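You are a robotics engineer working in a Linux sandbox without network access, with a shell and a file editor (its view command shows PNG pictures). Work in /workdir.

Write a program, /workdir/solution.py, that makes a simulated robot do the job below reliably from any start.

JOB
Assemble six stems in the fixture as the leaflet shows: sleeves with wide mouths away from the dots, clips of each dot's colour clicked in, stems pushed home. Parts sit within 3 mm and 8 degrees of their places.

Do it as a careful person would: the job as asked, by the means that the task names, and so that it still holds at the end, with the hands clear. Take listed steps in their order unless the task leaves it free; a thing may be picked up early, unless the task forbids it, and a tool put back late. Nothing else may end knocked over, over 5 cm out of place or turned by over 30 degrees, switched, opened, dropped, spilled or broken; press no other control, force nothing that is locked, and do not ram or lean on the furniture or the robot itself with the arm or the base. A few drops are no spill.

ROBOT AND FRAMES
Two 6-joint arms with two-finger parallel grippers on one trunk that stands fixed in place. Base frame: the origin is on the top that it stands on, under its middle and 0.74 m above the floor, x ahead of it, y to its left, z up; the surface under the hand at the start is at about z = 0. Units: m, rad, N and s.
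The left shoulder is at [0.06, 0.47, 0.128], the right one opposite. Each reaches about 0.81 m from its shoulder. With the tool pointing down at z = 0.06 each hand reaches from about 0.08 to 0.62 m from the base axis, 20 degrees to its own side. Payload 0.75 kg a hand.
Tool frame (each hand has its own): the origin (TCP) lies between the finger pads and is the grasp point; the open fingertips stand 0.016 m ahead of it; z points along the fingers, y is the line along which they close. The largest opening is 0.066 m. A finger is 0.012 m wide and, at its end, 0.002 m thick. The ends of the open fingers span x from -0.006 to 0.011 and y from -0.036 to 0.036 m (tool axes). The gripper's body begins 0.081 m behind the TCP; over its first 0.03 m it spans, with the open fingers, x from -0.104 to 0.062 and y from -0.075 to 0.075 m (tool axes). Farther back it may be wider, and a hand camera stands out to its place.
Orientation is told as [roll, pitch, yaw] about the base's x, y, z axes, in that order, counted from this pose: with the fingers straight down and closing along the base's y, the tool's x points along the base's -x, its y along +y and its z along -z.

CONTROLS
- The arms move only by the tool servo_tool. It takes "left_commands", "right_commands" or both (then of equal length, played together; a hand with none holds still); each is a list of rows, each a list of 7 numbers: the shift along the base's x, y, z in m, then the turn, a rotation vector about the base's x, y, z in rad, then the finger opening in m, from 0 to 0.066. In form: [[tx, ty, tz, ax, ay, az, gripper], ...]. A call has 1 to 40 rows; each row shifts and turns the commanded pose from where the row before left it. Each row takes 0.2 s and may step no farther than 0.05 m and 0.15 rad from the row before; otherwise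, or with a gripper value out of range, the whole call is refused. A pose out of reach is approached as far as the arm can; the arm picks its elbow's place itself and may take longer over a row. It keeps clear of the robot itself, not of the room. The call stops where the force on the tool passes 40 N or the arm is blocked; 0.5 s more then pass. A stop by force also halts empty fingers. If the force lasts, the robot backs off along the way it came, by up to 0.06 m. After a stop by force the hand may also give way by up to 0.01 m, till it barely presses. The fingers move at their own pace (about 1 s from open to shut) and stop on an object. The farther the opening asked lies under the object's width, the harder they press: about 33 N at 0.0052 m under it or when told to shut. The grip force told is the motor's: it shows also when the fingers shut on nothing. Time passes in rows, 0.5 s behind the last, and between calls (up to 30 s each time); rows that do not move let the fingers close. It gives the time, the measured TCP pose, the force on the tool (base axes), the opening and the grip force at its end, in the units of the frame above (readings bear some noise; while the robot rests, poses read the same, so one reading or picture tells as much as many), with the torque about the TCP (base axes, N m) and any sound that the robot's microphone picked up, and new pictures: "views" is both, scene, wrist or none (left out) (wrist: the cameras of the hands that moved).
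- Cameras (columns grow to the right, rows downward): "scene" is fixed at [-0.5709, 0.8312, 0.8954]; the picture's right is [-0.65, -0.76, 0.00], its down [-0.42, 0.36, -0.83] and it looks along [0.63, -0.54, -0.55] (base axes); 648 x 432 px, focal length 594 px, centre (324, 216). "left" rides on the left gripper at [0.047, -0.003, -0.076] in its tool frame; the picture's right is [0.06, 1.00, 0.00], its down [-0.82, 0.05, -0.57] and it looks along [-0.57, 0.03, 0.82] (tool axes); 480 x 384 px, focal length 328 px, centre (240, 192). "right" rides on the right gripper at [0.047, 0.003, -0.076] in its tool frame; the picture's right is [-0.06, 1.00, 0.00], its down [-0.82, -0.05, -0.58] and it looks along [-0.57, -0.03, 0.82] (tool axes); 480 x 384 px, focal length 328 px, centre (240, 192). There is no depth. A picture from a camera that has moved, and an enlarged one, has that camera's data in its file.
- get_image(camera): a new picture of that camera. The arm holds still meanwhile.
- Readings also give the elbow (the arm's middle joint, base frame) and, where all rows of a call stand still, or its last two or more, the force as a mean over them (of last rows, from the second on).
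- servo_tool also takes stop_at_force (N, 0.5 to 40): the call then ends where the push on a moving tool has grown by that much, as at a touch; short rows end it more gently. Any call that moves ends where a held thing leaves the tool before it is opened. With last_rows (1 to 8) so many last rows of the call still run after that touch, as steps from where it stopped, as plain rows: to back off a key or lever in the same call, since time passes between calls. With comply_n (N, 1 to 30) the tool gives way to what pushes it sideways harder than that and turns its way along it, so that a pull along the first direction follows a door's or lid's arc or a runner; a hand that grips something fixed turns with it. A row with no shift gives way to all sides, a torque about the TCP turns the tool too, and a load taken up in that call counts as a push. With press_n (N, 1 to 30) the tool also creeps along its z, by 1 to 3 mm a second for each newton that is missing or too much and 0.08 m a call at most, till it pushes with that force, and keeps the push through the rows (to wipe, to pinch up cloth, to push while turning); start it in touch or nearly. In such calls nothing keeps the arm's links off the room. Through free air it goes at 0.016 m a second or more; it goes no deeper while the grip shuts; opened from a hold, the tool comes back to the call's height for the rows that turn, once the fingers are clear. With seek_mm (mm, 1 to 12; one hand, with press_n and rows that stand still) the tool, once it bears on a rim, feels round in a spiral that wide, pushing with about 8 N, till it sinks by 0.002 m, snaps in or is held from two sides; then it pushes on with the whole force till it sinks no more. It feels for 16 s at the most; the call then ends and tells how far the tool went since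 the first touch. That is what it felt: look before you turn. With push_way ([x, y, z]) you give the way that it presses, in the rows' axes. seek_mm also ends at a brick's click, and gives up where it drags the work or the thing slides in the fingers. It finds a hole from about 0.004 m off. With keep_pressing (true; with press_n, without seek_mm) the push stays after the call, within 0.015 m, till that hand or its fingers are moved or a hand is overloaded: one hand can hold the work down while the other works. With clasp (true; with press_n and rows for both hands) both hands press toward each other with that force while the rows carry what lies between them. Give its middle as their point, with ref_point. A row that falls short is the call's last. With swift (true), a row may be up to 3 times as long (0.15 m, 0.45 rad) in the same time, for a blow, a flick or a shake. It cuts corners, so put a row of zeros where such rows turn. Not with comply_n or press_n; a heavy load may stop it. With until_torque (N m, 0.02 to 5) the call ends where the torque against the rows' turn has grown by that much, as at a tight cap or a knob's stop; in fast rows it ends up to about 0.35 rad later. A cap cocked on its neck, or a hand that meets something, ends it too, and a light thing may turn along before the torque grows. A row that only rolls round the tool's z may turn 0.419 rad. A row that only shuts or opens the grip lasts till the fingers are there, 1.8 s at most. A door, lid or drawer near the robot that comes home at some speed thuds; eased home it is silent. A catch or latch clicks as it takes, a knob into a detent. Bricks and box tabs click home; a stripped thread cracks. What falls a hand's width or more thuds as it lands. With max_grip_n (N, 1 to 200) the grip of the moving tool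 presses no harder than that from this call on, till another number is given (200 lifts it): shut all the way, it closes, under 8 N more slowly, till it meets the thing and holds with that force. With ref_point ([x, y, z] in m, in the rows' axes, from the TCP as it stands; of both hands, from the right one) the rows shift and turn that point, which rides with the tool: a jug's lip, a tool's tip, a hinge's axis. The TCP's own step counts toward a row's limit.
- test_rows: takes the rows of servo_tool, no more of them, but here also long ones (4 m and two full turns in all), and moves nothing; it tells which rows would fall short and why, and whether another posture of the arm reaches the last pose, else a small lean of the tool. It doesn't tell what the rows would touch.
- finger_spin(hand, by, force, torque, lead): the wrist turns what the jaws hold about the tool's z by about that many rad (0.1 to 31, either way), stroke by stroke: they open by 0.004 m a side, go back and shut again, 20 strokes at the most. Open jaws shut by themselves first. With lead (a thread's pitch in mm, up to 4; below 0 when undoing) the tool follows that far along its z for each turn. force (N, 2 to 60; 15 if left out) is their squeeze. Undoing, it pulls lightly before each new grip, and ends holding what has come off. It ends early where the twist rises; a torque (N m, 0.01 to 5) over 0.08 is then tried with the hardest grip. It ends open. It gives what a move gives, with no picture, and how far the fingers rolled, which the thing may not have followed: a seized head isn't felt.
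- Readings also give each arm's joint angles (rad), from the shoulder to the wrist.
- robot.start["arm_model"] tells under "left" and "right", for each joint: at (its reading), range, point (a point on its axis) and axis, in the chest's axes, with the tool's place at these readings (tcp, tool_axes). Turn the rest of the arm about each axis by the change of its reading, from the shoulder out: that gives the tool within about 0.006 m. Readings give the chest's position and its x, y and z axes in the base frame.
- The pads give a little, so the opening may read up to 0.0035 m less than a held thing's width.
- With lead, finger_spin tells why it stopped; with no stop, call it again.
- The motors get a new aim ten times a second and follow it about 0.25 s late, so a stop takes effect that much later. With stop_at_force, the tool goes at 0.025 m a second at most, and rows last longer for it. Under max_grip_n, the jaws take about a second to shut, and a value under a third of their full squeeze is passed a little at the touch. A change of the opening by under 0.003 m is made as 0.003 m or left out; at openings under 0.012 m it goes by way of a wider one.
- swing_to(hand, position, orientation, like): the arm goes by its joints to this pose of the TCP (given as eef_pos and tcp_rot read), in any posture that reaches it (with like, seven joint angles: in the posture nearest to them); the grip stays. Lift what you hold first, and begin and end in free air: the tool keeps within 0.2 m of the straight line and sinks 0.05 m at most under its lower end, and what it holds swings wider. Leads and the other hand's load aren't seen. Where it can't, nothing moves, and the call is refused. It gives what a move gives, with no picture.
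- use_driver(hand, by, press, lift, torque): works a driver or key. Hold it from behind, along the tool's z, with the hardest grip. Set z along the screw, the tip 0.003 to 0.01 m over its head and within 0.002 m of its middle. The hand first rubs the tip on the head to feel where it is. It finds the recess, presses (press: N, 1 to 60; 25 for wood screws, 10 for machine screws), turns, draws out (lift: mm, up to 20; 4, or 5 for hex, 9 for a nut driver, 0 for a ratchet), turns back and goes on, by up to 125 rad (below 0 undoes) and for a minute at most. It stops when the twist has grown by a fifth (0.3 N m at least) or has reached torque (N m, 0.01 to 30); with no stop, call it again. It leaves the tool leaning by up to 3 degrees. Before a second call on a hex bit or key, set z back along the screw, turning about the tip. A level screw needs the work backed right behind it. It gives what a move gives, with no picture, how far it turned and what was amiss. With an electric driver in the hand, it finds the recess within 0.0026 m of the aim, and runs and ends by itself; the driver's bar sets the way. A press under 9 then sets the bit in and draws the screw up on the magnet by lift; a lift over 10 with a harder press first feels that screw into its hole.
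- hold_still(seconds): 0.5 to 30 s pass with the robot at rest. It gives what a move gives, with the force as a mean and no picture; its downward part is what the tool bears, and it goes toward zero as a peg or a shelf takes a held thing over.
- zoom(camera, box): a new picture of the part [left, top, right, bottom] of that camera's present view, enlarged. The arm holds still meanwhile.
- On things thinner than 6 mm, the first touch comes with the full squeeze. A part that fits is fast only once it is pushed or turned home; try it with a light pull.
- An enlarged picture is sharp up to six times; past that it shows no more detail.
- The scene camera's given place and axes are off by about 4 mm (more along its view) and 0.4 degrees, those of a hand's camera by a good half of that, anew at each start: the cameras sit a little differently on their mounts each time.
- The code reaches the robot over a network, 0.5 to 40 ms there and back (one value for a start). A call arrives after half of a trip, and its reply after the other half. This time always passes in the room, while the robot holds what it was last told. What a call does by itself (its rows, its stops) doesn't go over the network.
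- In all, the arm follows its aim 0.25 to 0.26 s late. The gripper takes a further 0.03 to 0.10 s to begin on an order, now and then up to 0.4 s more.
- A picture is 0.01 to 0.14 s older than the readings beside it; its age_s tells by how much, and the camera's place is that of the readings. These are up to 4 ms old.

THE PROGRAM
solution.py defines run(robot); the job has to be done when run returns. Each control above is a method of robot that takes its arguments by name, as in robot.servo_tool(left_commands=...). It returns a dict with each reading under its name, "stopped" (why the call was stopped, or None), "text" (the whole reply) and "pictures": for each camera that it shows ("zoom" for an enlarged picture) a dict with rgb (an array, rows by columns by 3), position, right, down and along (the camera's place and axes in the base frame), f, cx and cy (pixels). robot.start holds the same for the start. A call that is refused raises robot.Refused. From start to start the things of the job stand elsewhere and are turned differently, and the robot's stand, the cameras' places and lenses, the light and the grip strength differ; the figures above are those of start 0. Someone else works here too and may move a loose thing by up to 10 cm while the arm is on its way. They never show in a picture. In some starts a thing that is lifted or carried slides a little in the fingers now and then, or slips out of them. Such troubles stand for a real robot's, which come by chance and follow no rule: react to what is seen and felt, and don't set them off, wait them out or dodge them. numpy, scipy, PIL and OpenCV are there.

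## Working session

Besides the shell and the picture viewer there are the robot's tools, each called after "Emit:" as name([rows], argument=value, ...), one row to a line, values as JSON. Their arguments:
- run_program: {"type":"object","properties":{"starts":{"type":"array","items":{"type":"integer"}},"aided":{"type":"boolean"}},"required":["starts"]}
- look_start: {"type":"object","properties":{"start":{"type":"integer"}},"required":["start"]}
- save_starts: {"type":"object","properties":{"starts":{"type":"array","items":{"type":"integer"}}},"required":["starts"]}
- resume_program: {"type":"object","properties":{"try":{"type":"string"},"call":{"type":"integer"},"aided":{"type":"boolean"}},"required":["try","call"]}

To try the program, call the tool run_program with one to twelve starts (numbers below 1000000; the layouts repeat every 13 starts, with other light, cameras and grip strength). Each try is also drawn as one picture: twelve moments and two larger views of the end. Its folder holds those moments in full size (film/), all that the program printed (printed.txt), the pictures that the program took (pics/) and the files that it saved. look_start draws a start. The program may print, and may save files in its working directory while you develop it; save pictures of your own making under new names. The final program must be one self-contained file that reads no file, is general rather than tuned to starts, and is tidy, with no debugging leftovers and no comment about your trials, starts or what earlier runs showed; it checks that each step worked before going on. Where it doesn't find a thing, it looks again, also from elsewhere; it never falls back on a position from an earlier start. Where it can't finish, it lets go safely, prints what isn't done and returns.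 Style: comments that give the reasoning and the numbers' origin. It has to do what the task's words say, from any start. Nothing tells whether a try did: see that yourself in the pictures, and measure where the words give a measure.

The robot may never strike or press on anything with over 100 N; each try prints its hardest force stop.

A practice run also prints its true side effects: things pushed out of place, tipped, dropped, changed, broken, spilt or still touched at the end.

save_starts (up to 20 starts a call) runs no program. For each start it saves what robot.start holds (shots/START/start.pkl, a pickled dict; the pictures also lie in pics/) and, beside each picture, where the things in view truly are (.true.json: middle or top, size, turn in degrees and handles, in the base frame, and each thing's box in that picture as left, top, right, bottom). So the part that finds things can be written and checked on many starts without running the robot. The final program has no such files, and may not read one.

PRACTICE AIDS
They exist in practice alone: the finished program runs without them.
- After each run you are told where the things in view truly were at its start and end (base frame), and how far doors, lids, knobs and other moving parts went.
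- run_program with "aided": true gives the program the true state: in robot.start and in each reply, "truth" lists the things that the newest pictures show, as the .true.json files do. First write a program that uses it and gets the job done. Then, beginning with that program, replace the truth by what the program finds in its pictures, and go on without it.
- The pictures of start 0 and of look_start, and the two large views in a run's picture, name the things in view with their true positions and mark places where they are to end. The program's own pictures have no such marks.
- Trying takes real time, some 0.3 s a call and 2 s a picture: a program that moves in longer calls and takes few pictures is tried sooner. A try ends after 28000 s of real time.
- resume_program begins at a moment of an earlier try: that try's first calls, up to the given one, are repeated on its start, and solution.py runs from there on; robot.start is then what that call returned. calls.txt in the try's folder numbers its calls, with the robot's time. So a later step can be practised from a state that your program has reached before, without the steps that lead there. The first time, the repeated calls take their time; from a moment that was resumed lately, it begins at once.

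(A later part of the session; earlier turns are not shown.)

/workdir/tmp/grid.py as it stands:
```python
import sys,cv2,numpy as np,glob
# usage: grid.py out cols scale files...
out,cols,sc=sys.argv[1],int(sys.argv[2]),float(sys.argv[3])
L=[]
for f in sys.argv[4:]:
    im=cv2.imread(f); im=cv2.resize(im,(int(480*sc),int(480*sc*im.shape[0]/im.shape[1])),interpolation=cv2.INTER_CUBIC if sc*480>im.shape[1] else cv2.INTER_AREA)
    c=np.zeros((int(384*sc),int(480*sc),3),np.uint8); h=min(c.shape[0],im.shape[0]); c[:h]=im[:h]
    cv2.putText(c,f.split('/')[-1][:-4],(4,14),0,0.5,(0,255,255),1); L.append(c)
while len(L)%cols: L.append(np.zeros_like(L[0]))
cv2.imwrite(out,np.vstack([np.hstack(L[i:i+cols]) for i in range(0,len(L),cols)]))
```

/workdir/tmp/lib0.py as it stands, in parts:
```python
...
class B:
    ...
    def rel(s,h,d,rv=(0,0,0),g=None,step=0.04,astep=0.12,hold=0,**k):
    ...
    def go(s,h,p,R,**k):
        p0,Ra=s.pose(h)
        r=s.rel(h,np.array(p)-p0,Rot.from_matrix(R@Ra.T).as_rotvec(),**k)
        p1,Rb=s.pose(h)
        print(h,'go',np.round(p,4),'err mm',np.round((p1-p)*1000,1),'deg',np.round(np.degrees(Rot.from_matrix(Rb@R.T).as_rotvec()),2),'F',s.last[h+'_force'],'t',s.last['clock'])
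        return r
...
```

View /workdir/tmp/a.png

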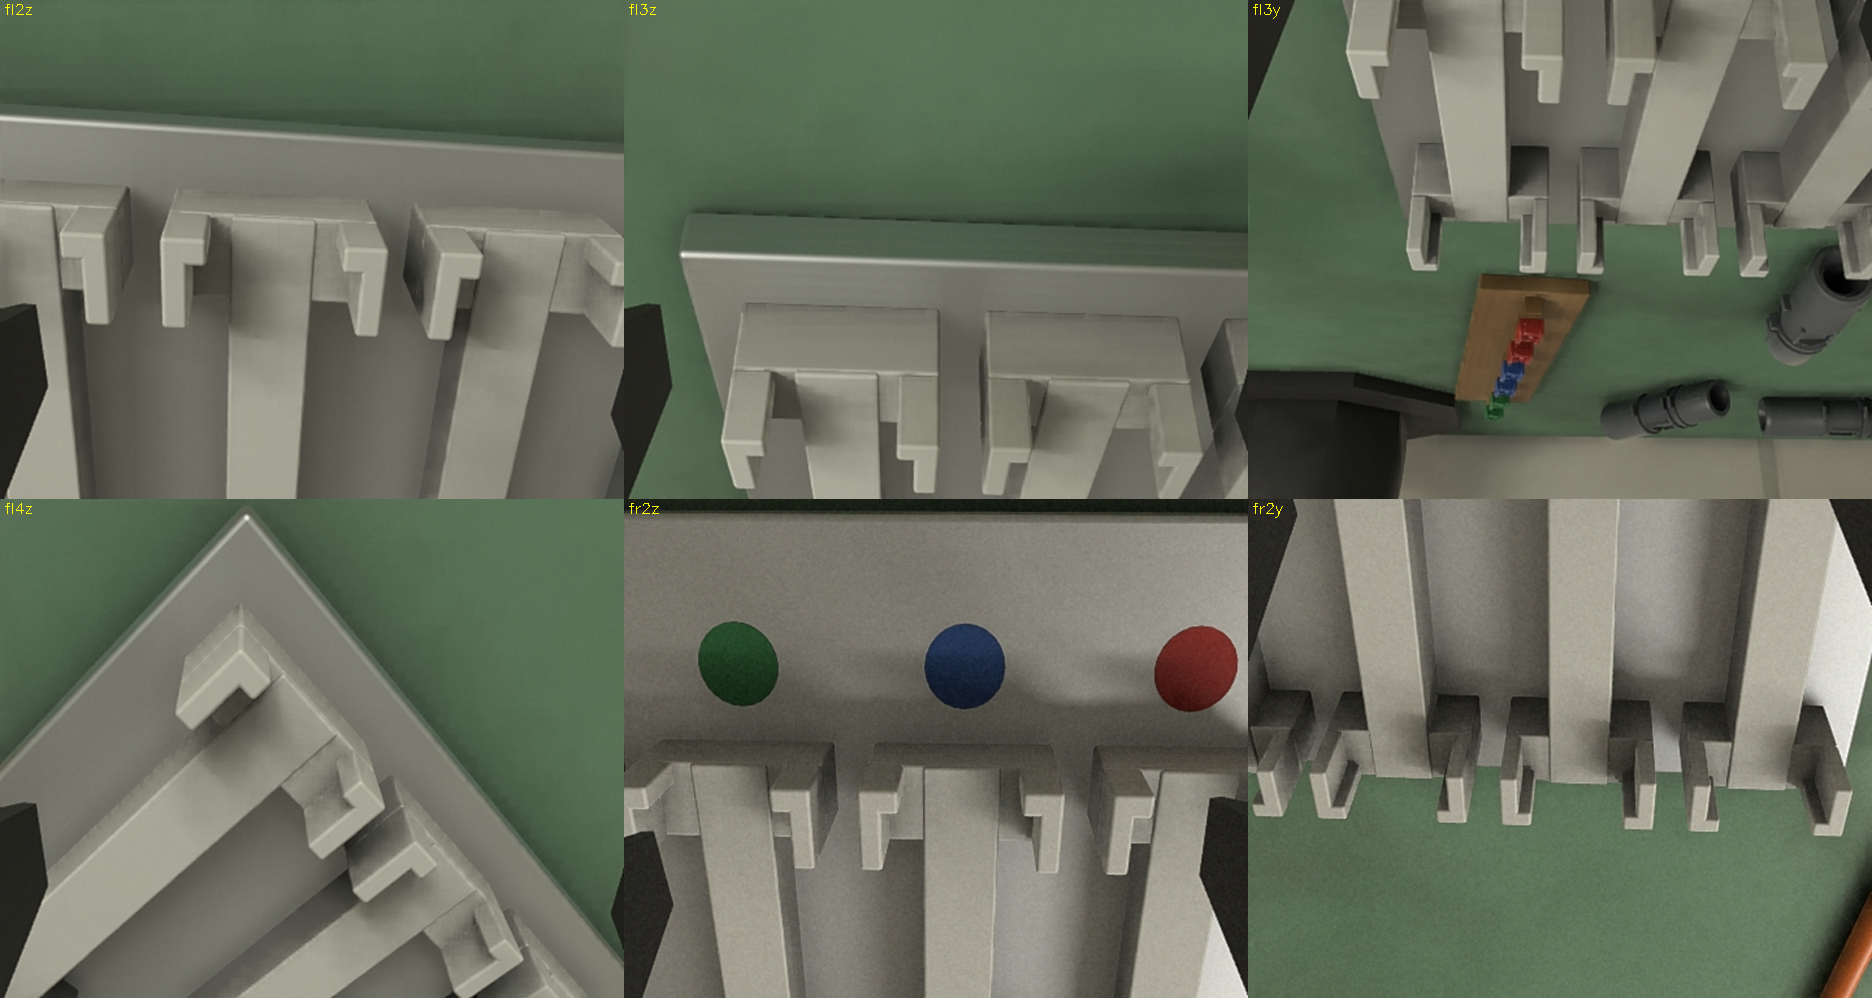

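View /workdir/tmp/b.png

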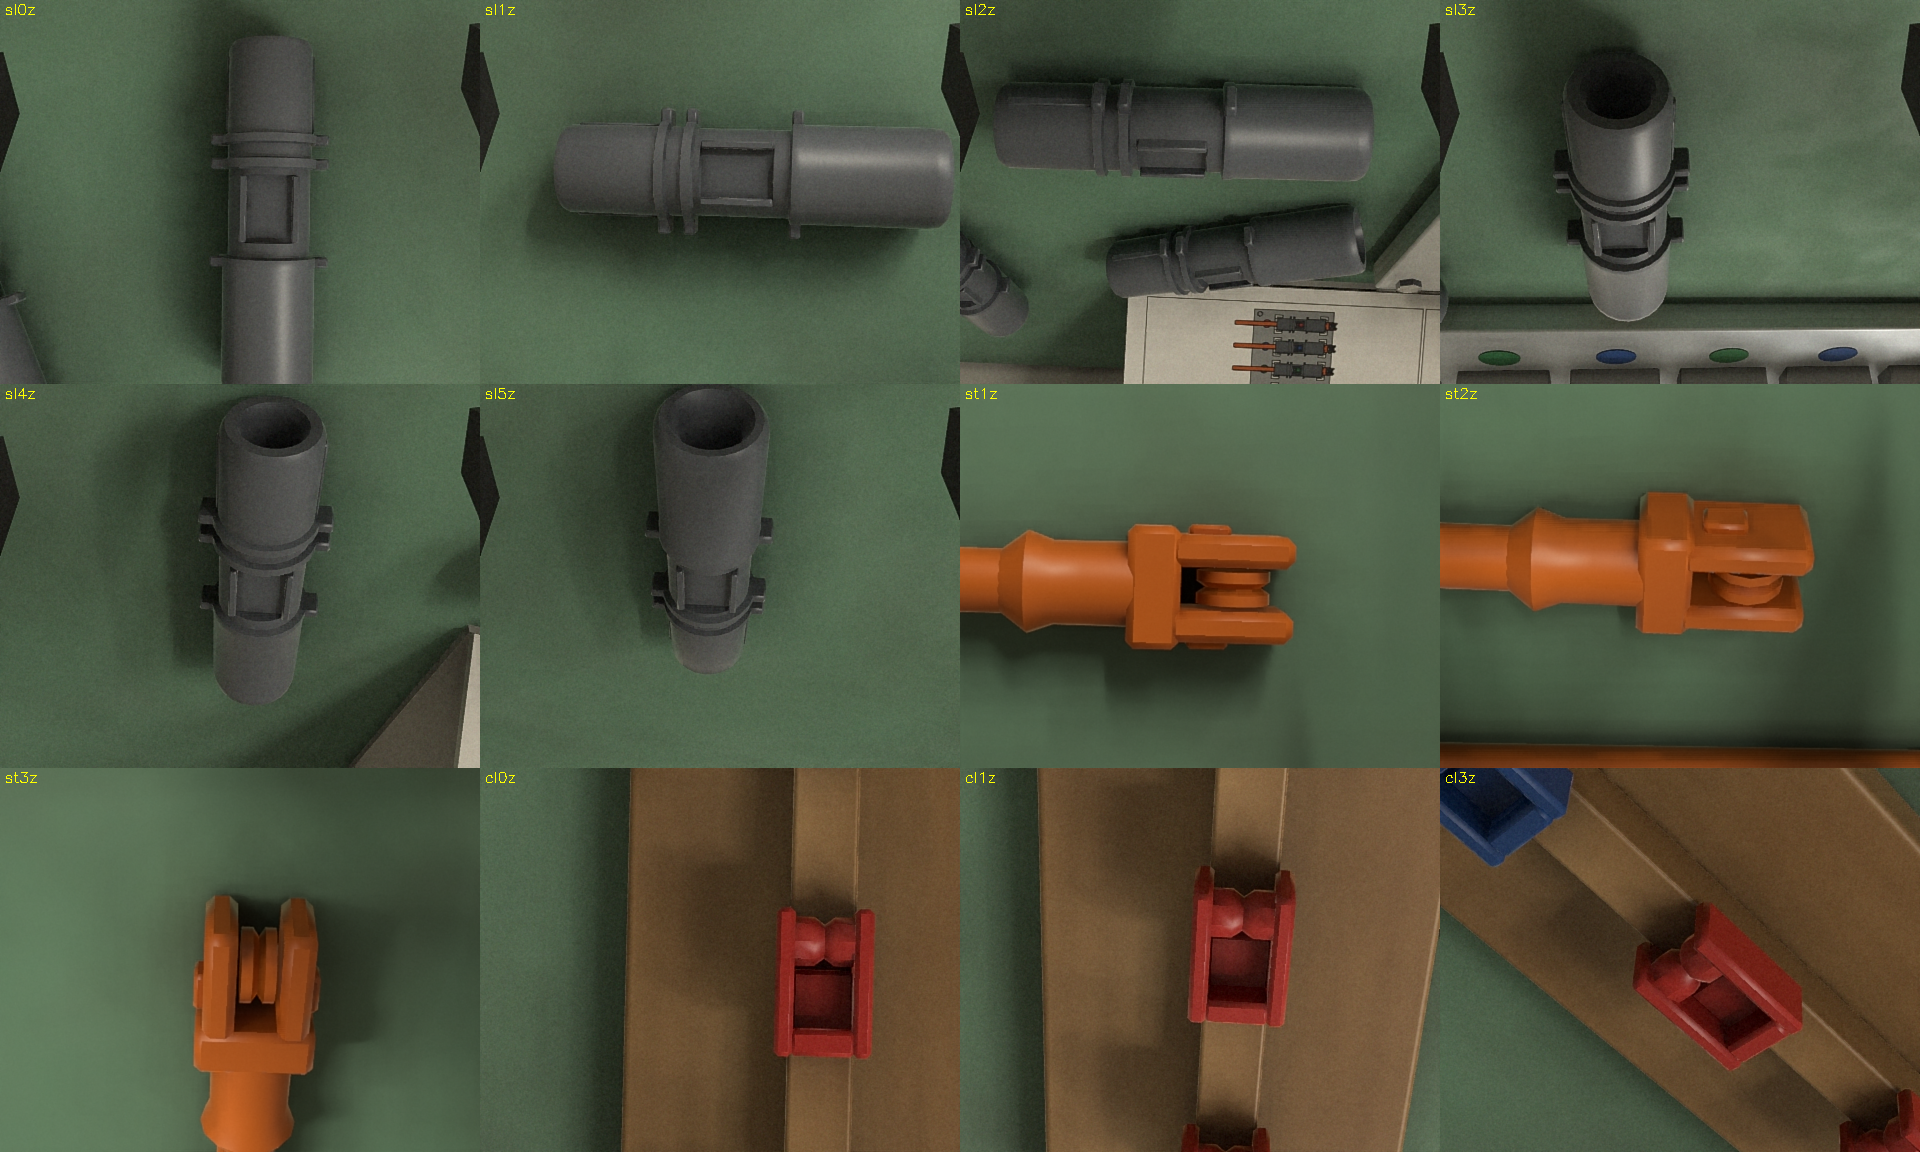

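```bash
mkdir -p /workdir/dev; cd /workdir; cat > dev/vis0.py <<'E'
import numpy as np, cv2, pickle
from scipy.spatial.transform import Rotation as Rot
def pose(R=None,p=(0,0,0)):
    T=np.eye(4); T[:3,3]=p
    if R is not None: T[:3,:3]=R
    return T
def inv(T): return pose(T[:3,:3].T,-T[:3,:3].T@T[:3,3])
def turn(v): return Rot.from_rotvec(v).as_matrix()
def rotvec(R): return Rot.from_matrix(R).as_rotvec()
def ap(T,P): return np.asarray(P)@T[:3,:3].T+T[:3,3]
def step(d): return pose(turn(d[3:]),d[:3])
def rpy(r,p,y): return Rot.from_euler('xyz',[r,p,y]).as_matrix()@np.diag([-1.,1,-1])
class Pic:
    def __init__(s,d):
        s.d=d; s.rgb=d['rgb']; s.f=d['f']; s.c=np.array([d['cx'],d['cy']])-0.5
        U,_,V=np.linalg.svd(np.array([d['right'],d['down'],d['along']]).T)
        s.T=pose(U@V,np.array(d['position'])*1000)
        s.h,s.w=s.rgb.shape[:2]
        s.im=cv2.GaussianBlur(np.log(s.rgb.astype(np.float32)+20),(0,0),0.7)
    def px(s,Q): return Q[...,:2]/np.maximum(Q[...,2:],1)*s.f+s.c
def load(f): return Pic(pickle.load(open(f,'rb')))
def hidden_boxes(P,eye,boxes,eps=0.3):
    d=eye-P; d=d/np.linalg.norm(d,axis=1,keepdims=True); d[np.abs(d)<1e-9]=1e-9
    a=(boxes[None,:,0]+eps-P[:,None])/d[:,None]; b=(boxes[None,:,1]-eps-P[:,None])/d[:,None]
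    t0=np.minimum(a,b).max(2); t1=np.maximum(a,b).min(2)
    return ((t1>t0)&(t1>0)).any(1)
def line(a,b,gap,n=None):
    a=np.array(a,float); b=np.array(b,float); L=np.linalg.norm(b-a); n=n or max(1,int(L/gap))
    t=(np.arange(n)+.5)/n
    return np.hstack([a+t[:,None]*(b-a),np.tile((b-a)/L,(n,1))])
def profiles(pic,uv,nrm,S):
    tan=np.stack([-nrm[:,1],nrm[:,0]],1)
    k=np.arange(-S-1,S+1.01,0.5); acc=0
    for t in(-1.5,0,1.5):
        q=(uv[:,None]+nrm[:,None]*k[None,:,None]+t*tan[:,None]).astype(np.float32)
        acc=acc+cv2.remap(pic.im,q[...,0],q[...,1],cv2.INTER_LINEAR,borderMode=cv2.BORDER_REPLICATE)
    acc/=3
    g=(acc[:,4:]-acc[:,:-4])/2
    return np.sqrt((g**2).mean(2)),k[2:-2]
def measure(pic,T,E,S,sig):
    Q=ap(T,E[:,:3]); uv=pic.px(Q); d=pic.px(ap(T,E[:,:3]+0.1*E[:,3:6]))-uv
    d/=np.linalg.norm(d,axis=1,keepdims=True)+1e-12; n=np.stack([d[:,1],-d[:,0]],1)
    ok=(Q[:,2]>10)&(uv>3).all(1)&(uv[:,0]<pic.w-4)&(uv[:,1]<pic.h-4)
    if hasattr(pic,'mask'):
        i=np.clip(uv.round().astype(int),0,[pic.w-1,pic.h-1]); ok&=~pic.mask[i[:,1],i[:,0]]
    r,k=profiles(pic,uv,n,S)
    pk=np.zeros_like(r); pk[:,1:-1]=np.where((r[:,1:-1]>=r[:,:-2])&(r[:,1:-1]>r[:,2:]),r[:,1:-1],0)
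    sc=pk**2/(pk**2+0.04**2)*np.exp(-.5*(k/sig)**2)
    j=sc.argmax(1).clip(1,len(k)-2); i=np.arange(len(j))
    a,b,c=r[i,j-1],r[i,j],r[i,j+1]
    off=k[j]+0.25*(a-c)/np.minimum(a-2*b+c,-1e-9)
    w=sc[i,j]*ok*(b>0.012)
    return uv+n*np.where(w>0,off,0)[:,None],n,w,ok
def draw(pic,T,E,sc=2,col=(255,255,0),im=None):
    if im is None: im=cv2.resize(cv2.convertScaleAbs(pic.rgb,alpha=1.3),None,fx=sc,fy=sc,interpolation=cv2.INTER_CUBIC)
    for u in pic.px(ap(T,E[:,:3])):
        u=(u+.5)*sc-.5
        if 0<=u[0]<im.shape[1]-1 and 0<=u[1]<im.shape[0]-1: im[int(round(u[1])):int(round(u[1]))+2,int(round(u[0])):int(round(u[0]))+2]=col
    return im
E
cat > dev/fixfit.py <<'E'
import sys; sys.path.insert(0,'dev')
from vis0 import *
from scipy.optimize import least_squares
names=['zp','zb','zt','px','py0','py1','bw','L','xo','xi','xe','yi','ye','dy','dr']
p0=np.array([10,26,42,150,-98,68,7.5,56,18.5,14.5,10.5,40,52,-72,7.])
def model(p):
    zp,zb,zt,px,py0,py1,bw,L,xo,xi,xe,yi,ye,dy,dr=p
    E=[];B=[[(-px,py0,0),(px,py1,zp)]]
    c=[(-px,py0,zp),(px,py0,zp),(px,py1,zp),(-px,py1,zp)]
    for i in range(4): E.append(line(c[i],c[(i+1)%4],0,50))
    for k in range(6):
        x=48*(k-2.5)
        B.append([(x-bw,-L,zp),(x+bw,L,zb)])
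        a=np.arange(16)*np.pi/8
        E.append(np.stack([x+dr*np.cos(a),dy+dr*np.sin(a),zp+0*a,-np.sin(a),np.cos(a),0*a],1))
        for sx in(-1,1):
            E.append(line((x+sx*bw,-yi,zb),(x+sx*bw,yi,zb),0,16))
            for sy in(-1,1):
                f=lambda a,b,z:(x+sx*a,sy*b,z)
                for lo,hi in[(f(0,yi,zp),f(xo,L,zb)),(f(xi,yi,zb-1),f(xo,L,zt)),(f(xe,ye,zb-1),f(xo,L,zt))]:
                    B.append([np.minimum(lo,hi),np.maximum(lo,hi)])
                c=[f(xo,L,zt),f(xe,L,zt),f(xe,ye,zt),f(xi,ye,zt),f(xi,yi,zt),f(xo,yi,zt)]
                for i,n in enumerate([3,1,1,4,1,6]): E.append(line(c[i],c[(i+1)%6],0,n))
                E+= [line(f(xo,L,zp),f(xo,L,zt),0,6),line(f(xo,yi,zp),f(xo,yi,zt),0,6),line(f(0,L,zp),f(xo,L,zp),0,4),line(f(0,L,zb),f(xe,L,zb),0,3),line(f(xe,L,zb),f(xe,L,zt),0,3),line(f(bw,yi,zb),f(xi,yi,zb),0,2),line(f(bw,yi,zp),f(xo,yi,zp),0,2)]
    return np.vstack(E),np.array(B,float)
def omaps(pic,blur):
    gx=cv2.Sobel(pic.im,-1,1,0)/8; gy=cv2.Sobel(pic.im,-1,0,1)/8
    M=[]
    for a in np.arange(8)*np.pi/8:
        r=np.sqrt(((gx*np.cos(a)+gy*np.sin(a))**2).mean(2)); o=np.sqrt(((-gx*np.sin(a)+gy*np.cos(a))**2).mean(2))
        r=np.maximum(r-o,0); r=r*r/(r*r+0.03**2); r[pic.mask]=0
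        M.append(cv2.GaussianBlur(r,(0,0),blur))
    return np.array(M)
def search(pic,T,E,B,R=45):
    M=np.pad(omaps(pic,1.2),((0,0),(2*R,2*R),(2*R,2*R)))
    best=(0,)
    vis=~hidden_boxes(E[:,:3],inv(T)[:3,3],B); E=E[vis][::2]
    for a in np.radians(np.arange(-6,6.1,1)):
      for dz in(-10,-5,0,5,10):
        T1=pose(turn([0,0,a]),[0,0,dz])@T
        uv=pic.px(ap(T1,E[:,:3])); d=pic.px(ap(T1,E[:,:3]+.1*E[:,3:]))-uv
        o=np.round((np.arctan2(d[:,1],d[:,0])+np.pi/2)/(np.pi/8)).astype(int)%8
        acc=np.zeros((2*R+1,2*R+1),np.float32)
        for (u,v),k in zip(uv.round().astype(int),o):
            if -R<=u<pic.w+R and -R<=v<pic.h+R: acc+=M[k,v+R:v+3*R+1,u+R:u+3*R+1]
        j=np.unravel_index(acc.argmax(),acc.shape)
        if acc[j]>best[0]: best=(acc[j],pose(turn([-(j[0]-R)/pic.f,(j[1]-R)/pic.f,0]))@T1)
    return best[1]
def fitpose(pics,T,E,B,sigs):
    for sig in sigs:
        Ev=E[~hidden_boxes(E[:,:3],inv(T)[:3,3],B)]
        ms=[measure(p,T,Ev,int(np.ceil(2.5*sig*p.f/328)),sig*p.f/328) for p in pics]
        def res(d): return np.concatenate([(((p.px(ap(T@step(d),Ev[:,:3]))-m[0])*m[1]).sum(1)*np.sqrt(m[2]))[m[2]>0] for p,m in zip(pics,ms)])
        T=T@step(least_squares(res,np.zeros(6),loss='cauchy',f_scale=sig*.7,x_scale=[1,1,1,.01,.01,.01],max_nfev=10).x)
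    return T
def fmask(p): 
    p.mask=cv2.dilate(cv2.morphologyEx((cv2.GaussianBlur(p.rgb.max(2),(0,0),1)<50).astype(np.uint8),cv2.MORPH_OPEN,np.ones((5,5))),np.ones((7,7)))>0
if __name__=='__main__':
    d='runs/005_start7/'
    keys=[f'f{s}{k}' for s in 'rl' for k in range(7)]
    P={k:[load(d+k+z+'.pkl') for z in('','z','y')] for k in keys}
    for k in keys:
        for p in P[k]: fmask(p)
    F=pose(None,[310,4,0]); p=p0.copy(); E,B=model(p)
    Ts={}
    for k in keys:
        T=search(P[k][0],inv(P[k][0].T)@F,E,B); Ts[k]=fitpose(P[k][:1],T,E,B,[4,3,3,2,2])
    for it,sig in enumerate([3,3,2.5,2,2,1.5,1.5,1,1,.7,.7]):
        E,B=model(p); data=[]
        for i,k in enumerate(keys):
            v=~hidden_boxes(E[:,:3],inv(Ts[k])[:3,3],B)
            for q in P[k]:
                m=measure(q,Ts[k],E[v],int(np.ceil(2.5*sig*q.f/328)),sig*q.f/328); s=m[2]>0
                data.append((i,q,np.where(v)[0][s],m[0][s],m[1][s],np.sqrt(m[2][s])))
        dE=np.array([(model(p+np.eye(len(p))[j]*.01)[0]-E)[:,:3]/.01 for j in range(len(p))])
        def res(x):
            X=E[:,:3]+np.tensordot(x[:len(p)],dE,1)
            return np.concatenate([((q.px(ap(Ts[keys[i]]@step(x[len(p)+6*i:][:6]),X[ix]))-u)*n).sum(1)*w for i,q,ix,u,n,w in data])
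        r=least_squares(res,np.zeros(len(p)+6*len(keys)),loss='cauchy',f_scale=sig*.7,x_scale=[1]*len(p)+[1,1,1,.01,.01,.01]*len(keys),max_nfev=4)
        p+=r.x[:len(p)]
        for i,k in enumerate(keys): Ts[k]=Ts[k]@step(r.x[len(p)+6*i:][:6])
        print(sig,np.median(np.abs(r.fun)).round(2),dict(zip(names,p.round(2).tolist())),flush=True)
    pickle.dump((p,Ts),open('tmp/fix.pkl','wb'))
    E,B=model(p)
    for k in keys:
        q=P[k][0]; cv2.imwrite(f'tmp/o_{k}.png',draw(q,Ts[k],E[~hidden_boxes(E[:,:3],inv(Ts[k])[:3,3],B)])[...,::-1])
        W=F@inv(Ts[k]); st=q.d['state']; h='left' if k[1]=='l' else 'right'
        Tt=pose(rpy(*st[h+'_tcp_rot']),np.array(st[h+'_eef_pos'])*1000); Tw=W@inv(q.T)@Tt
        print(k,'rot err',np.degrees(rotvec(W[:3,:3]@q.T[:3,:3].T)).round(1),'tcp err',(Tw-Tt)[:3,3].round(1),st[h+'_joint angles'])
E
time python3 dev/fixfit.py; python3 tmp/grid.py tmp/a.png 4 1 tmp/o_f[rl]?.png
```

```text
3 0.33 {'zp': 8.56, 'zb': 26.03, 'zt': 41.9, 'px': 149.58, 'py0': -99.27, 'py1': 67.69, 'bw': 7.9, 'L': 55.96, 'xo': 19.34, 'xi': 15.13, 'xe': 11.69, 'yi': 40.12, 'ye': 51.67, 'dy': -72.06, 'dr': 8.34}
3 0.33 {'zp': 7.11, 'zb': 24.71, 'zt': 40.58, 'px': 149.52, 'py0': -99.36, 'py1': 67.68, 'bw': 7.9, 'L': 55.99, 'xo': 19.37, 'xi': 15.17, 'xe': 11.93, 'yi': 40.15, 'ye': 51.71, 'dy': -72.07, 'dr': 8.42}
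2.5 0.32 {'zp': 7.79, 'zb': 25.45, 'zt': 41.3, 'px': 149.5, 'py0': -99.4, 'py1': 67.69, 'bw': 7.9, 'L': 55.99, 'xo': 19.38, 'xi': 15.17, 'xe': 11.94, 'yi': 40.15, 'ye': 51.71, 'dy': -72.06, 'dr': 8.42}
2 0.32 {'zp': 9.01, 'zb': 26.68, 'zt': 42.51, 'px': 149.5, 'py0': -99.37, 'py1': 67.69, 'bw': 7.9, 'L': 56.0, 'xo': 19.38, 'xi': 15.17, 'xe': 11.94, 'yi': 40.15, 'ye': 51.71, 'dy': -72.06, 'dr': 8.42}
2 0.32 {'zp': 10.23, 'zb': 27.89, 'zt': 43.73, 'px': 149.5, 'py0': -99.37, 'py1': 67.69, 'bw': 7.9, 'L': 56.0, 'xo': 19.38, 'xi': 15.17, 'xe': 11.94, 'yi': 40.15, 'ye': 51.71, 'dy': -72.06, 'dr': 8.42}
1.5 0.31 {'zp': 10.01, 'zb': 27.66, 'zt': 43.48, 'px': 149.5, 'py0': -99.37, 'py1': 67.68, 'bw': 7.9, 'L': 56.01, 'xo': 19.38, 'xi': 15.17, 'xe': 11.94, 'yi': 40.15, 'ye': 51.72, 'dy': -72.06, 'dr': 8.42}
1.5 0.31 {'zp': 11.73, 'zb': 29.36, 'zt': 45.17, 'px': 149.49, 'py0': -99.35, 'py1': 67.66, 'bw': 7.9, 'L': 56.01, 'xo': 19.38, 'xi': 15.17, 'xe': 11.94, 'yi': 40.15, 'ye': 51.72, 'dy': -72.06, 'dr': 8.42}
1 0.29 {'zp': 12.99, 'zb': 30.6, 'zt': 46.39, 'px': 149.49, 'py0': -99.31, 'py1': 67.65, 'bw': 7.9, 'L': 56.02, 'xo': 19.39, 'xi': 15.17, 'xe': 11.94, 'yi': 40.16, 'ye': 51.73, 'dy': -72.06, 'dr': 8.41}
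1 0.29 {'zp': 12.28, 'zb': 29.88, 'zt': 45.66, 'px': 149.48, 'py0': -99.3, 'py1': 67.64, 'bw': 7.9, 'L': 56.03, 'xo': 19.39, 'xi': 15.17, 'xe': 11.94, 'yi': 40.16, 'ye': 51.73, 'dy': -72.06, 'dr': 8.41}
0.7 0.27 {'zp': 13.0, 'zb': 30.63, 'zt': 46.39, 'px': 149.48, 'py0': -99.29, 'py1': 67.64, 'bw': 7.9, 'L': 56.03, 'xo': 19.39, 'xi': 15.17, 'xe': 11.94, 'yi': 40.17, 'ye': 51.74, 'dy': -72.05, 'dr': 8.4}
0.7 0.27 {'zp': 12.76, 'zb': 30.39, 'zt': 46.15, 'px': 149.47, 'py0': -99.29, 'py1': 67.64, 'bw': 7.9, 'L': 56.03, 'xo': 19.39, 'xi': 15.17, 'xe': 11.94, 'yi': 40.17, 'ye': 51.74, 'dy': -72.05, 'dr': 8.4}
fr0 rot err [-2.2 -1.4  1.8] tcp err [-4.1 -0.2  8.3] [1.07, 0.539, 0.0, 0.684, -0.166, 2.187, -0.588]
fr1 rot err [-2.  -1.5  1.9] tcp err [-4.3  0.3  8.4] [1.138, 0.635, 0.0, 0.641, -0.18, 2.185, -0.527]
fr2 rot err [-2.  -2.4  4.2] tcp err [-1.9 -1.   6.7] [1.157, 0.351, 0.0, 1.457, -0.003, 1.351, -0.403]
fr3 rot err [-2.2 -2.8  5.2] tcp err [-6.5 -0.9  2.8] [1.096, 0.091, 0.0, 2.007, 0.239, 0.737, -0.628]
fr4 rot err [-1.9 -2.5  4.2] tcp err [-2.6  0.9  6.9] [1.285, 0.269, 0.0, 1.555, -0.026, 1.316, 0.499]
fr5 rot err [-2.5 -2.4  3.9] tcp err [-1.7 -0.4  5.9] [1.035, 0.478, 0.0, 1.243, 0.023, 1.447, -1.318]
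fr6 rot err [-1.7 -2.3  3.3] tcp err [-3.8  1.5  6.3] [1.216, 0.564, 0.0, 0.991, 0.059, 1.658, 1.216]
fl0 rot err [ 1.7 -2.8  2. ] tcp err [-4.2 -1.2 -1.6] [1.042, 0.564, 0.0, 0.623, -0.164, 2.18, -0.625]
fl1 rot err [ 1.5 -3.1  1.7] tcp err [-4.5 -0.6 -2. ] [1.129, 0.681, 0.0, 0.579, -0.182, 2.194, -0.541]
fl2 rot err [ 1.4 -2.7  0.2] tcp err [-3.1 -0.5 -3. ] [1.152, 0.353, 0.0, 1.454, -0.007, 1.344, -0.41]
fl3 rot err [ 1.3 -1.4 -0.8] tcp err [-7.5 -0.6 -4.7] [1.047, -0.005, 0.0, 2.14, 0.37, 0.648, -0.777]
fl4 rot err [ 0.9 -2.8  0.1] tcp err [-1.2 -2.4 -3.1] [1.285, 0.272, 0.0, 1.559, -0.021, 1.314, 0.503]
fl5 rot err [ 2.1 -2.3  0.2] tcp err [-3.1  1.5 -3.6] [1.04, 0.478, 0.0, 1.239, 0.021, 1.449, -1.316]
fl6 rot err [ 0.7 -2.9  0.3] tcp err [-0.5 -3.2 -2.2] [1.335, 0.445, 0.0, 1.312, -0.089, 1.391, 1.0]
real	0m26.029s
user	0m33.941s
sys	0m0.667s
```

View /workdir/tmp/a.png

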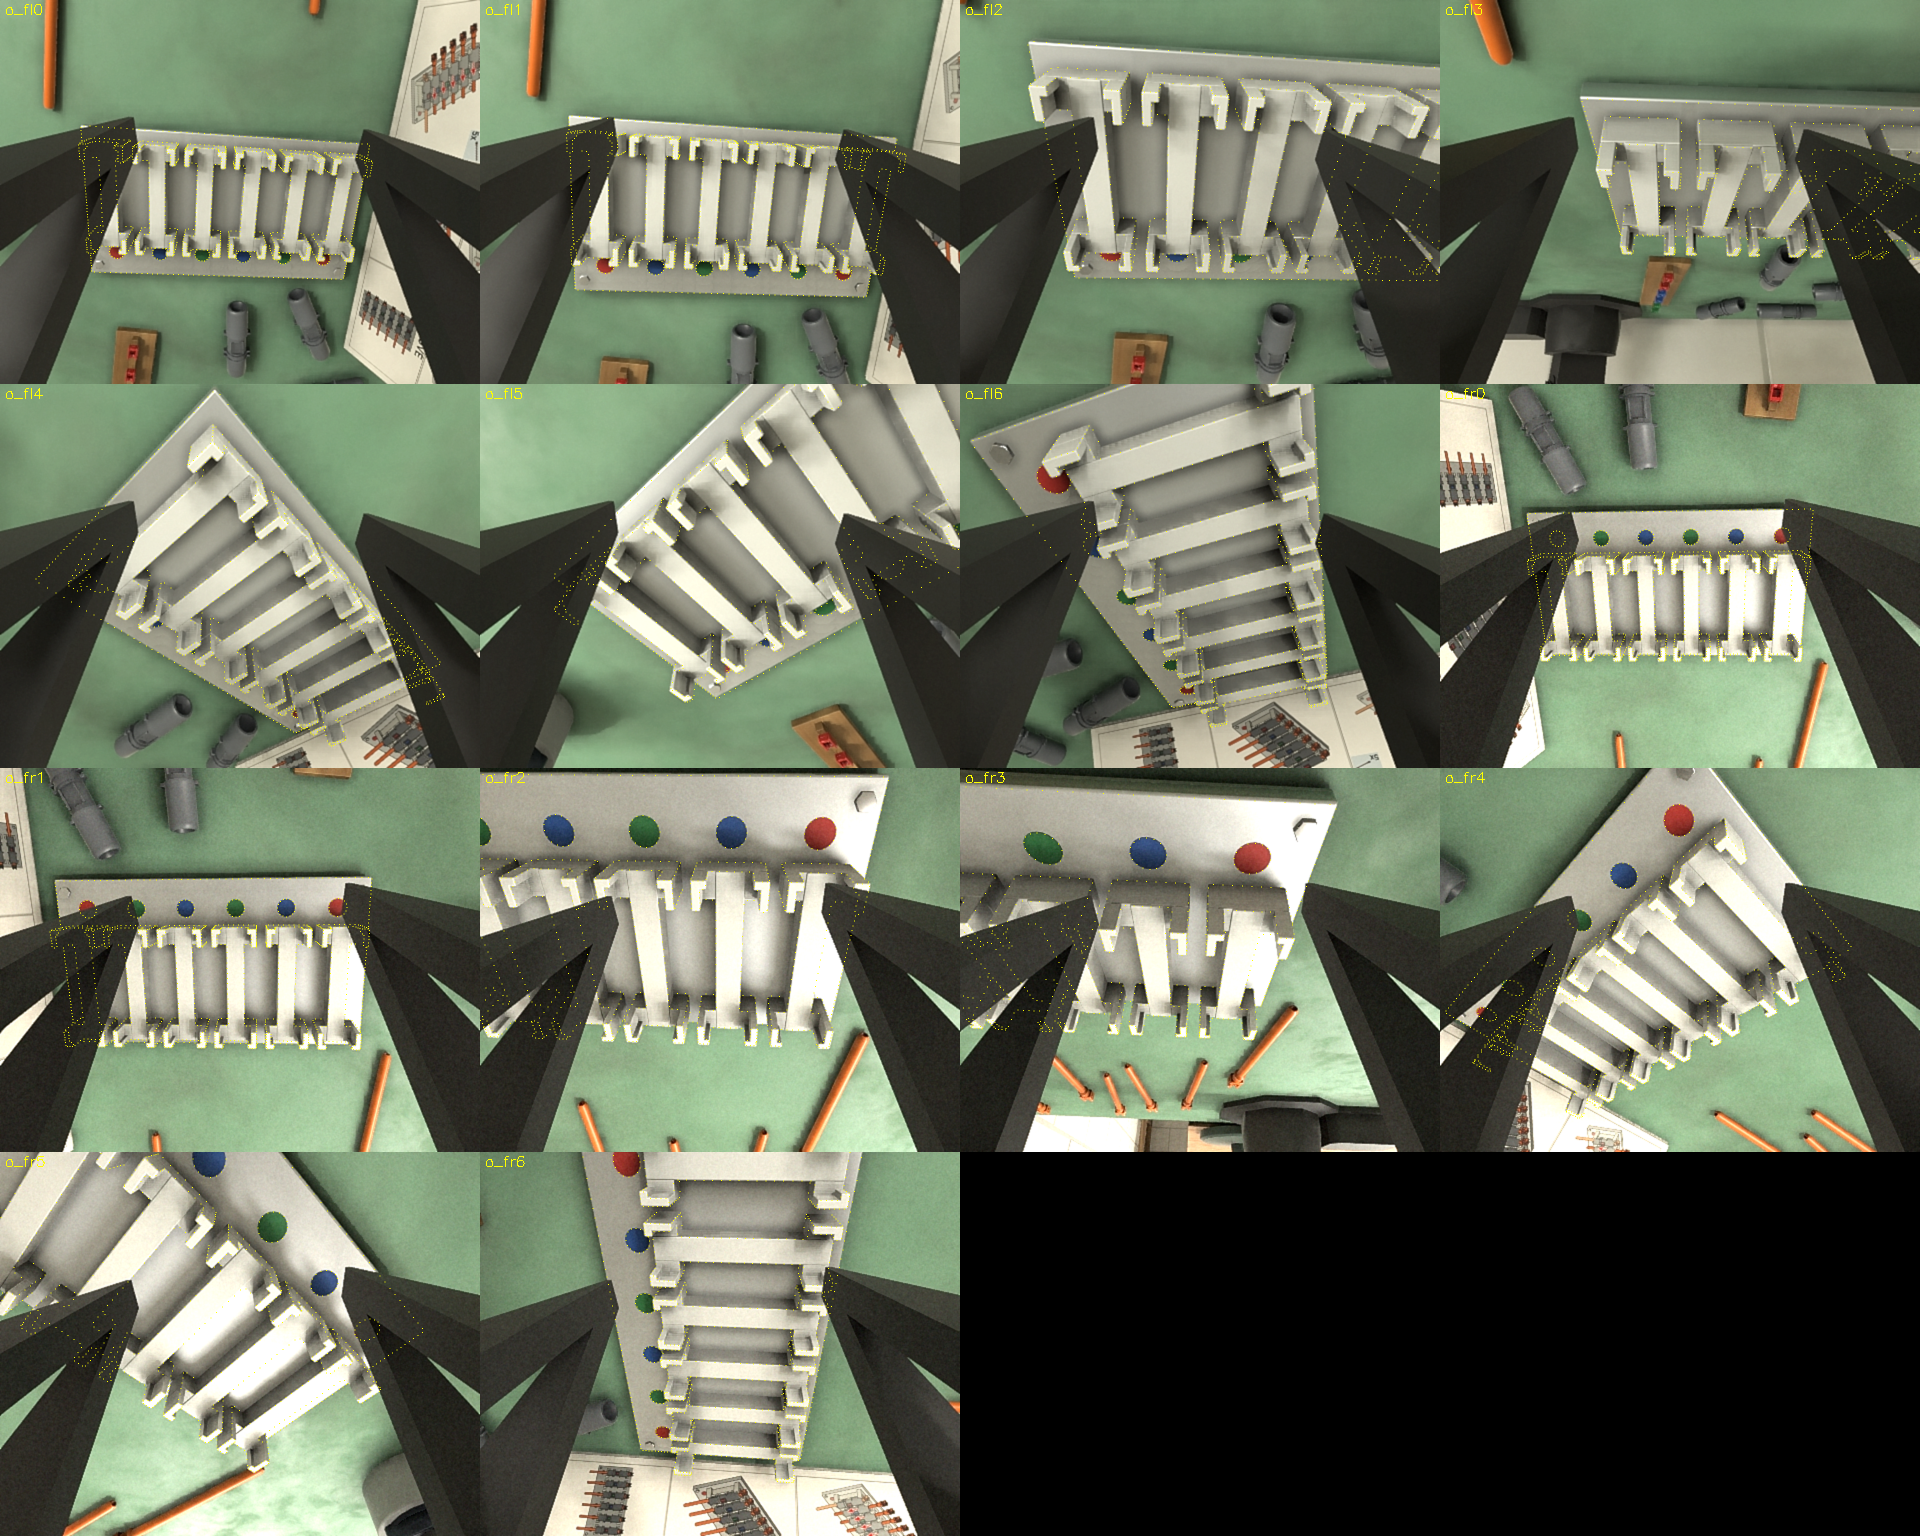

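```bash
cd /workdir; python3 -c "
import cv2,numpy as np
d='runs/005_start7/'
def c(f,b):
    im=cv2.imread(f)[b[1]:b[1]+b[2],b[0]:b[0]+b[2]]; im=cv2.GaussianBlur(im,(0,0),.5); return cv2.convertScaleAbs(cv2.resize(im,(600,600),interpolation=cv2.INTER_CUBIC),alpha=2.6,beta=-40)
L=[c(d+'sl0z.png',(190,120,160)),c(d+'sl1z.png',(165,90,170)),c(d+'sl2z.png',(125,50,170)),c(d+'sl5z.png',(150,110,150)),c(d+'sl4z.png',(185,110,160)),c('runs/003_start7/sl2.png',(125,100,210))]
cv2.imwrite('tmp/a.png',np.vstack([np.hstack(L[:3]),np.hstack(L[3:])]))"
```

```text
(no output)
```

View /workdir/tmp/a.png

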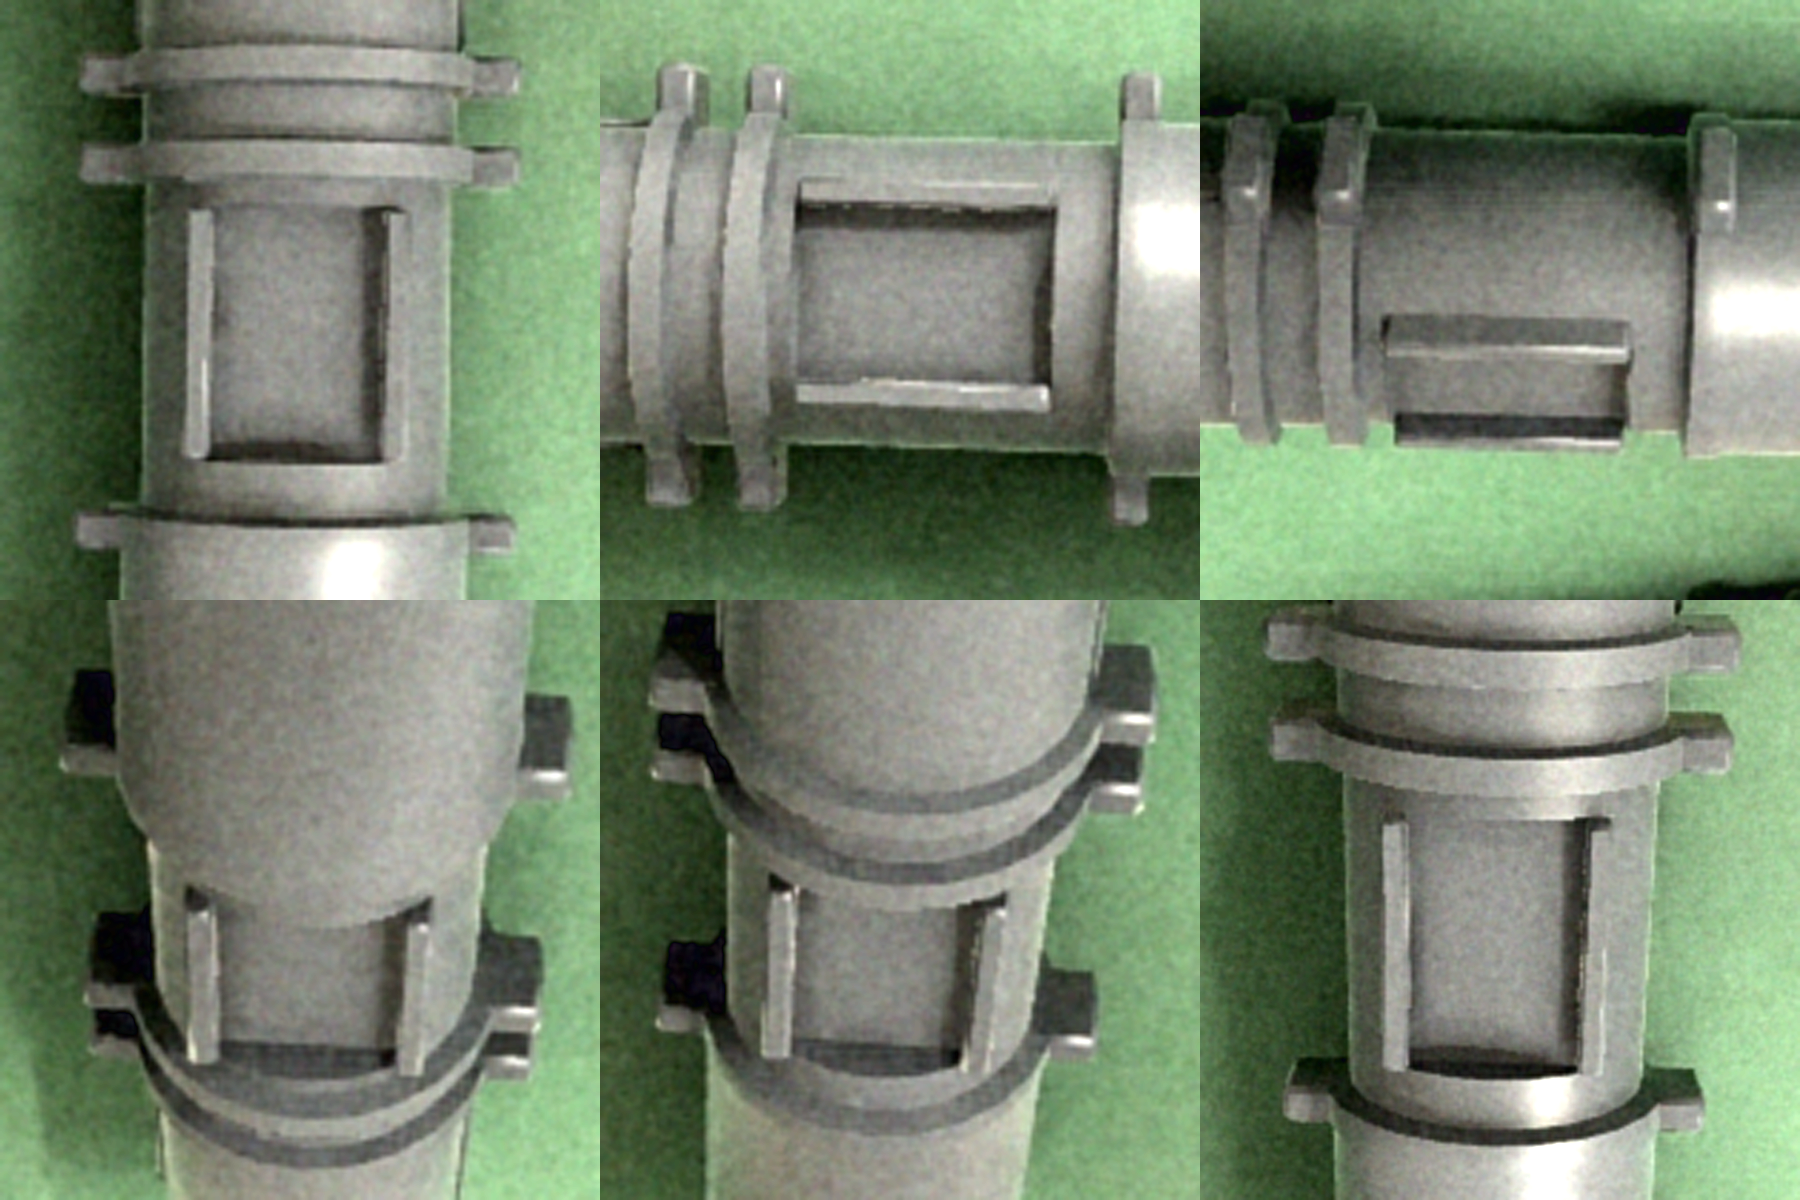

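```bash
cd /workdir; cat tmp/lib0.py > solution.py; cat >> solution.py <<'E'
def run(robot):
    b=B(robot); d=np.radians; h='right'
    b.go(h,[0.28,-0.01,0.12],rpy(0,0,d(90)))
    p0,Ra=b.pose(h); cum=np.zeros(3)
    def rep(tag):
        p,R=b.pose(h); print(f'{tag:14s} cum',np.round(cum*1000,1),'pos',np.round((p-p0)*1000,1),'rot',np.round(np.degrees(Rot.from_matrix(R@Ra.T).as_rotvec()),2),'F',b.last[h+'_force'],b.last[h+'_joint angles'],b.last['clock'])
    def mv(v,**k):
        v=np.array(v)/1000; cum[:]+=v; b.rel(h,v,**k); rep(str(np.round(v*1000,1).tolist()))
    rep('start')
    for i in range(3): mv([0,0,0])
    b.last.update(robot.hold_still(seconds=2)); rep('hold')
    for ax in range(3):
        e=np.eye(3)[ax]
        for s in [1,1,1,1,1,1,-1,-1,-1,-1,-1,-1,0,0]: mv(e*s)
    for s in [10,0,-10,0,3,0,-3,0]: mv(np.array([1,0,0])*s)
E
```

```text
(no output)
```

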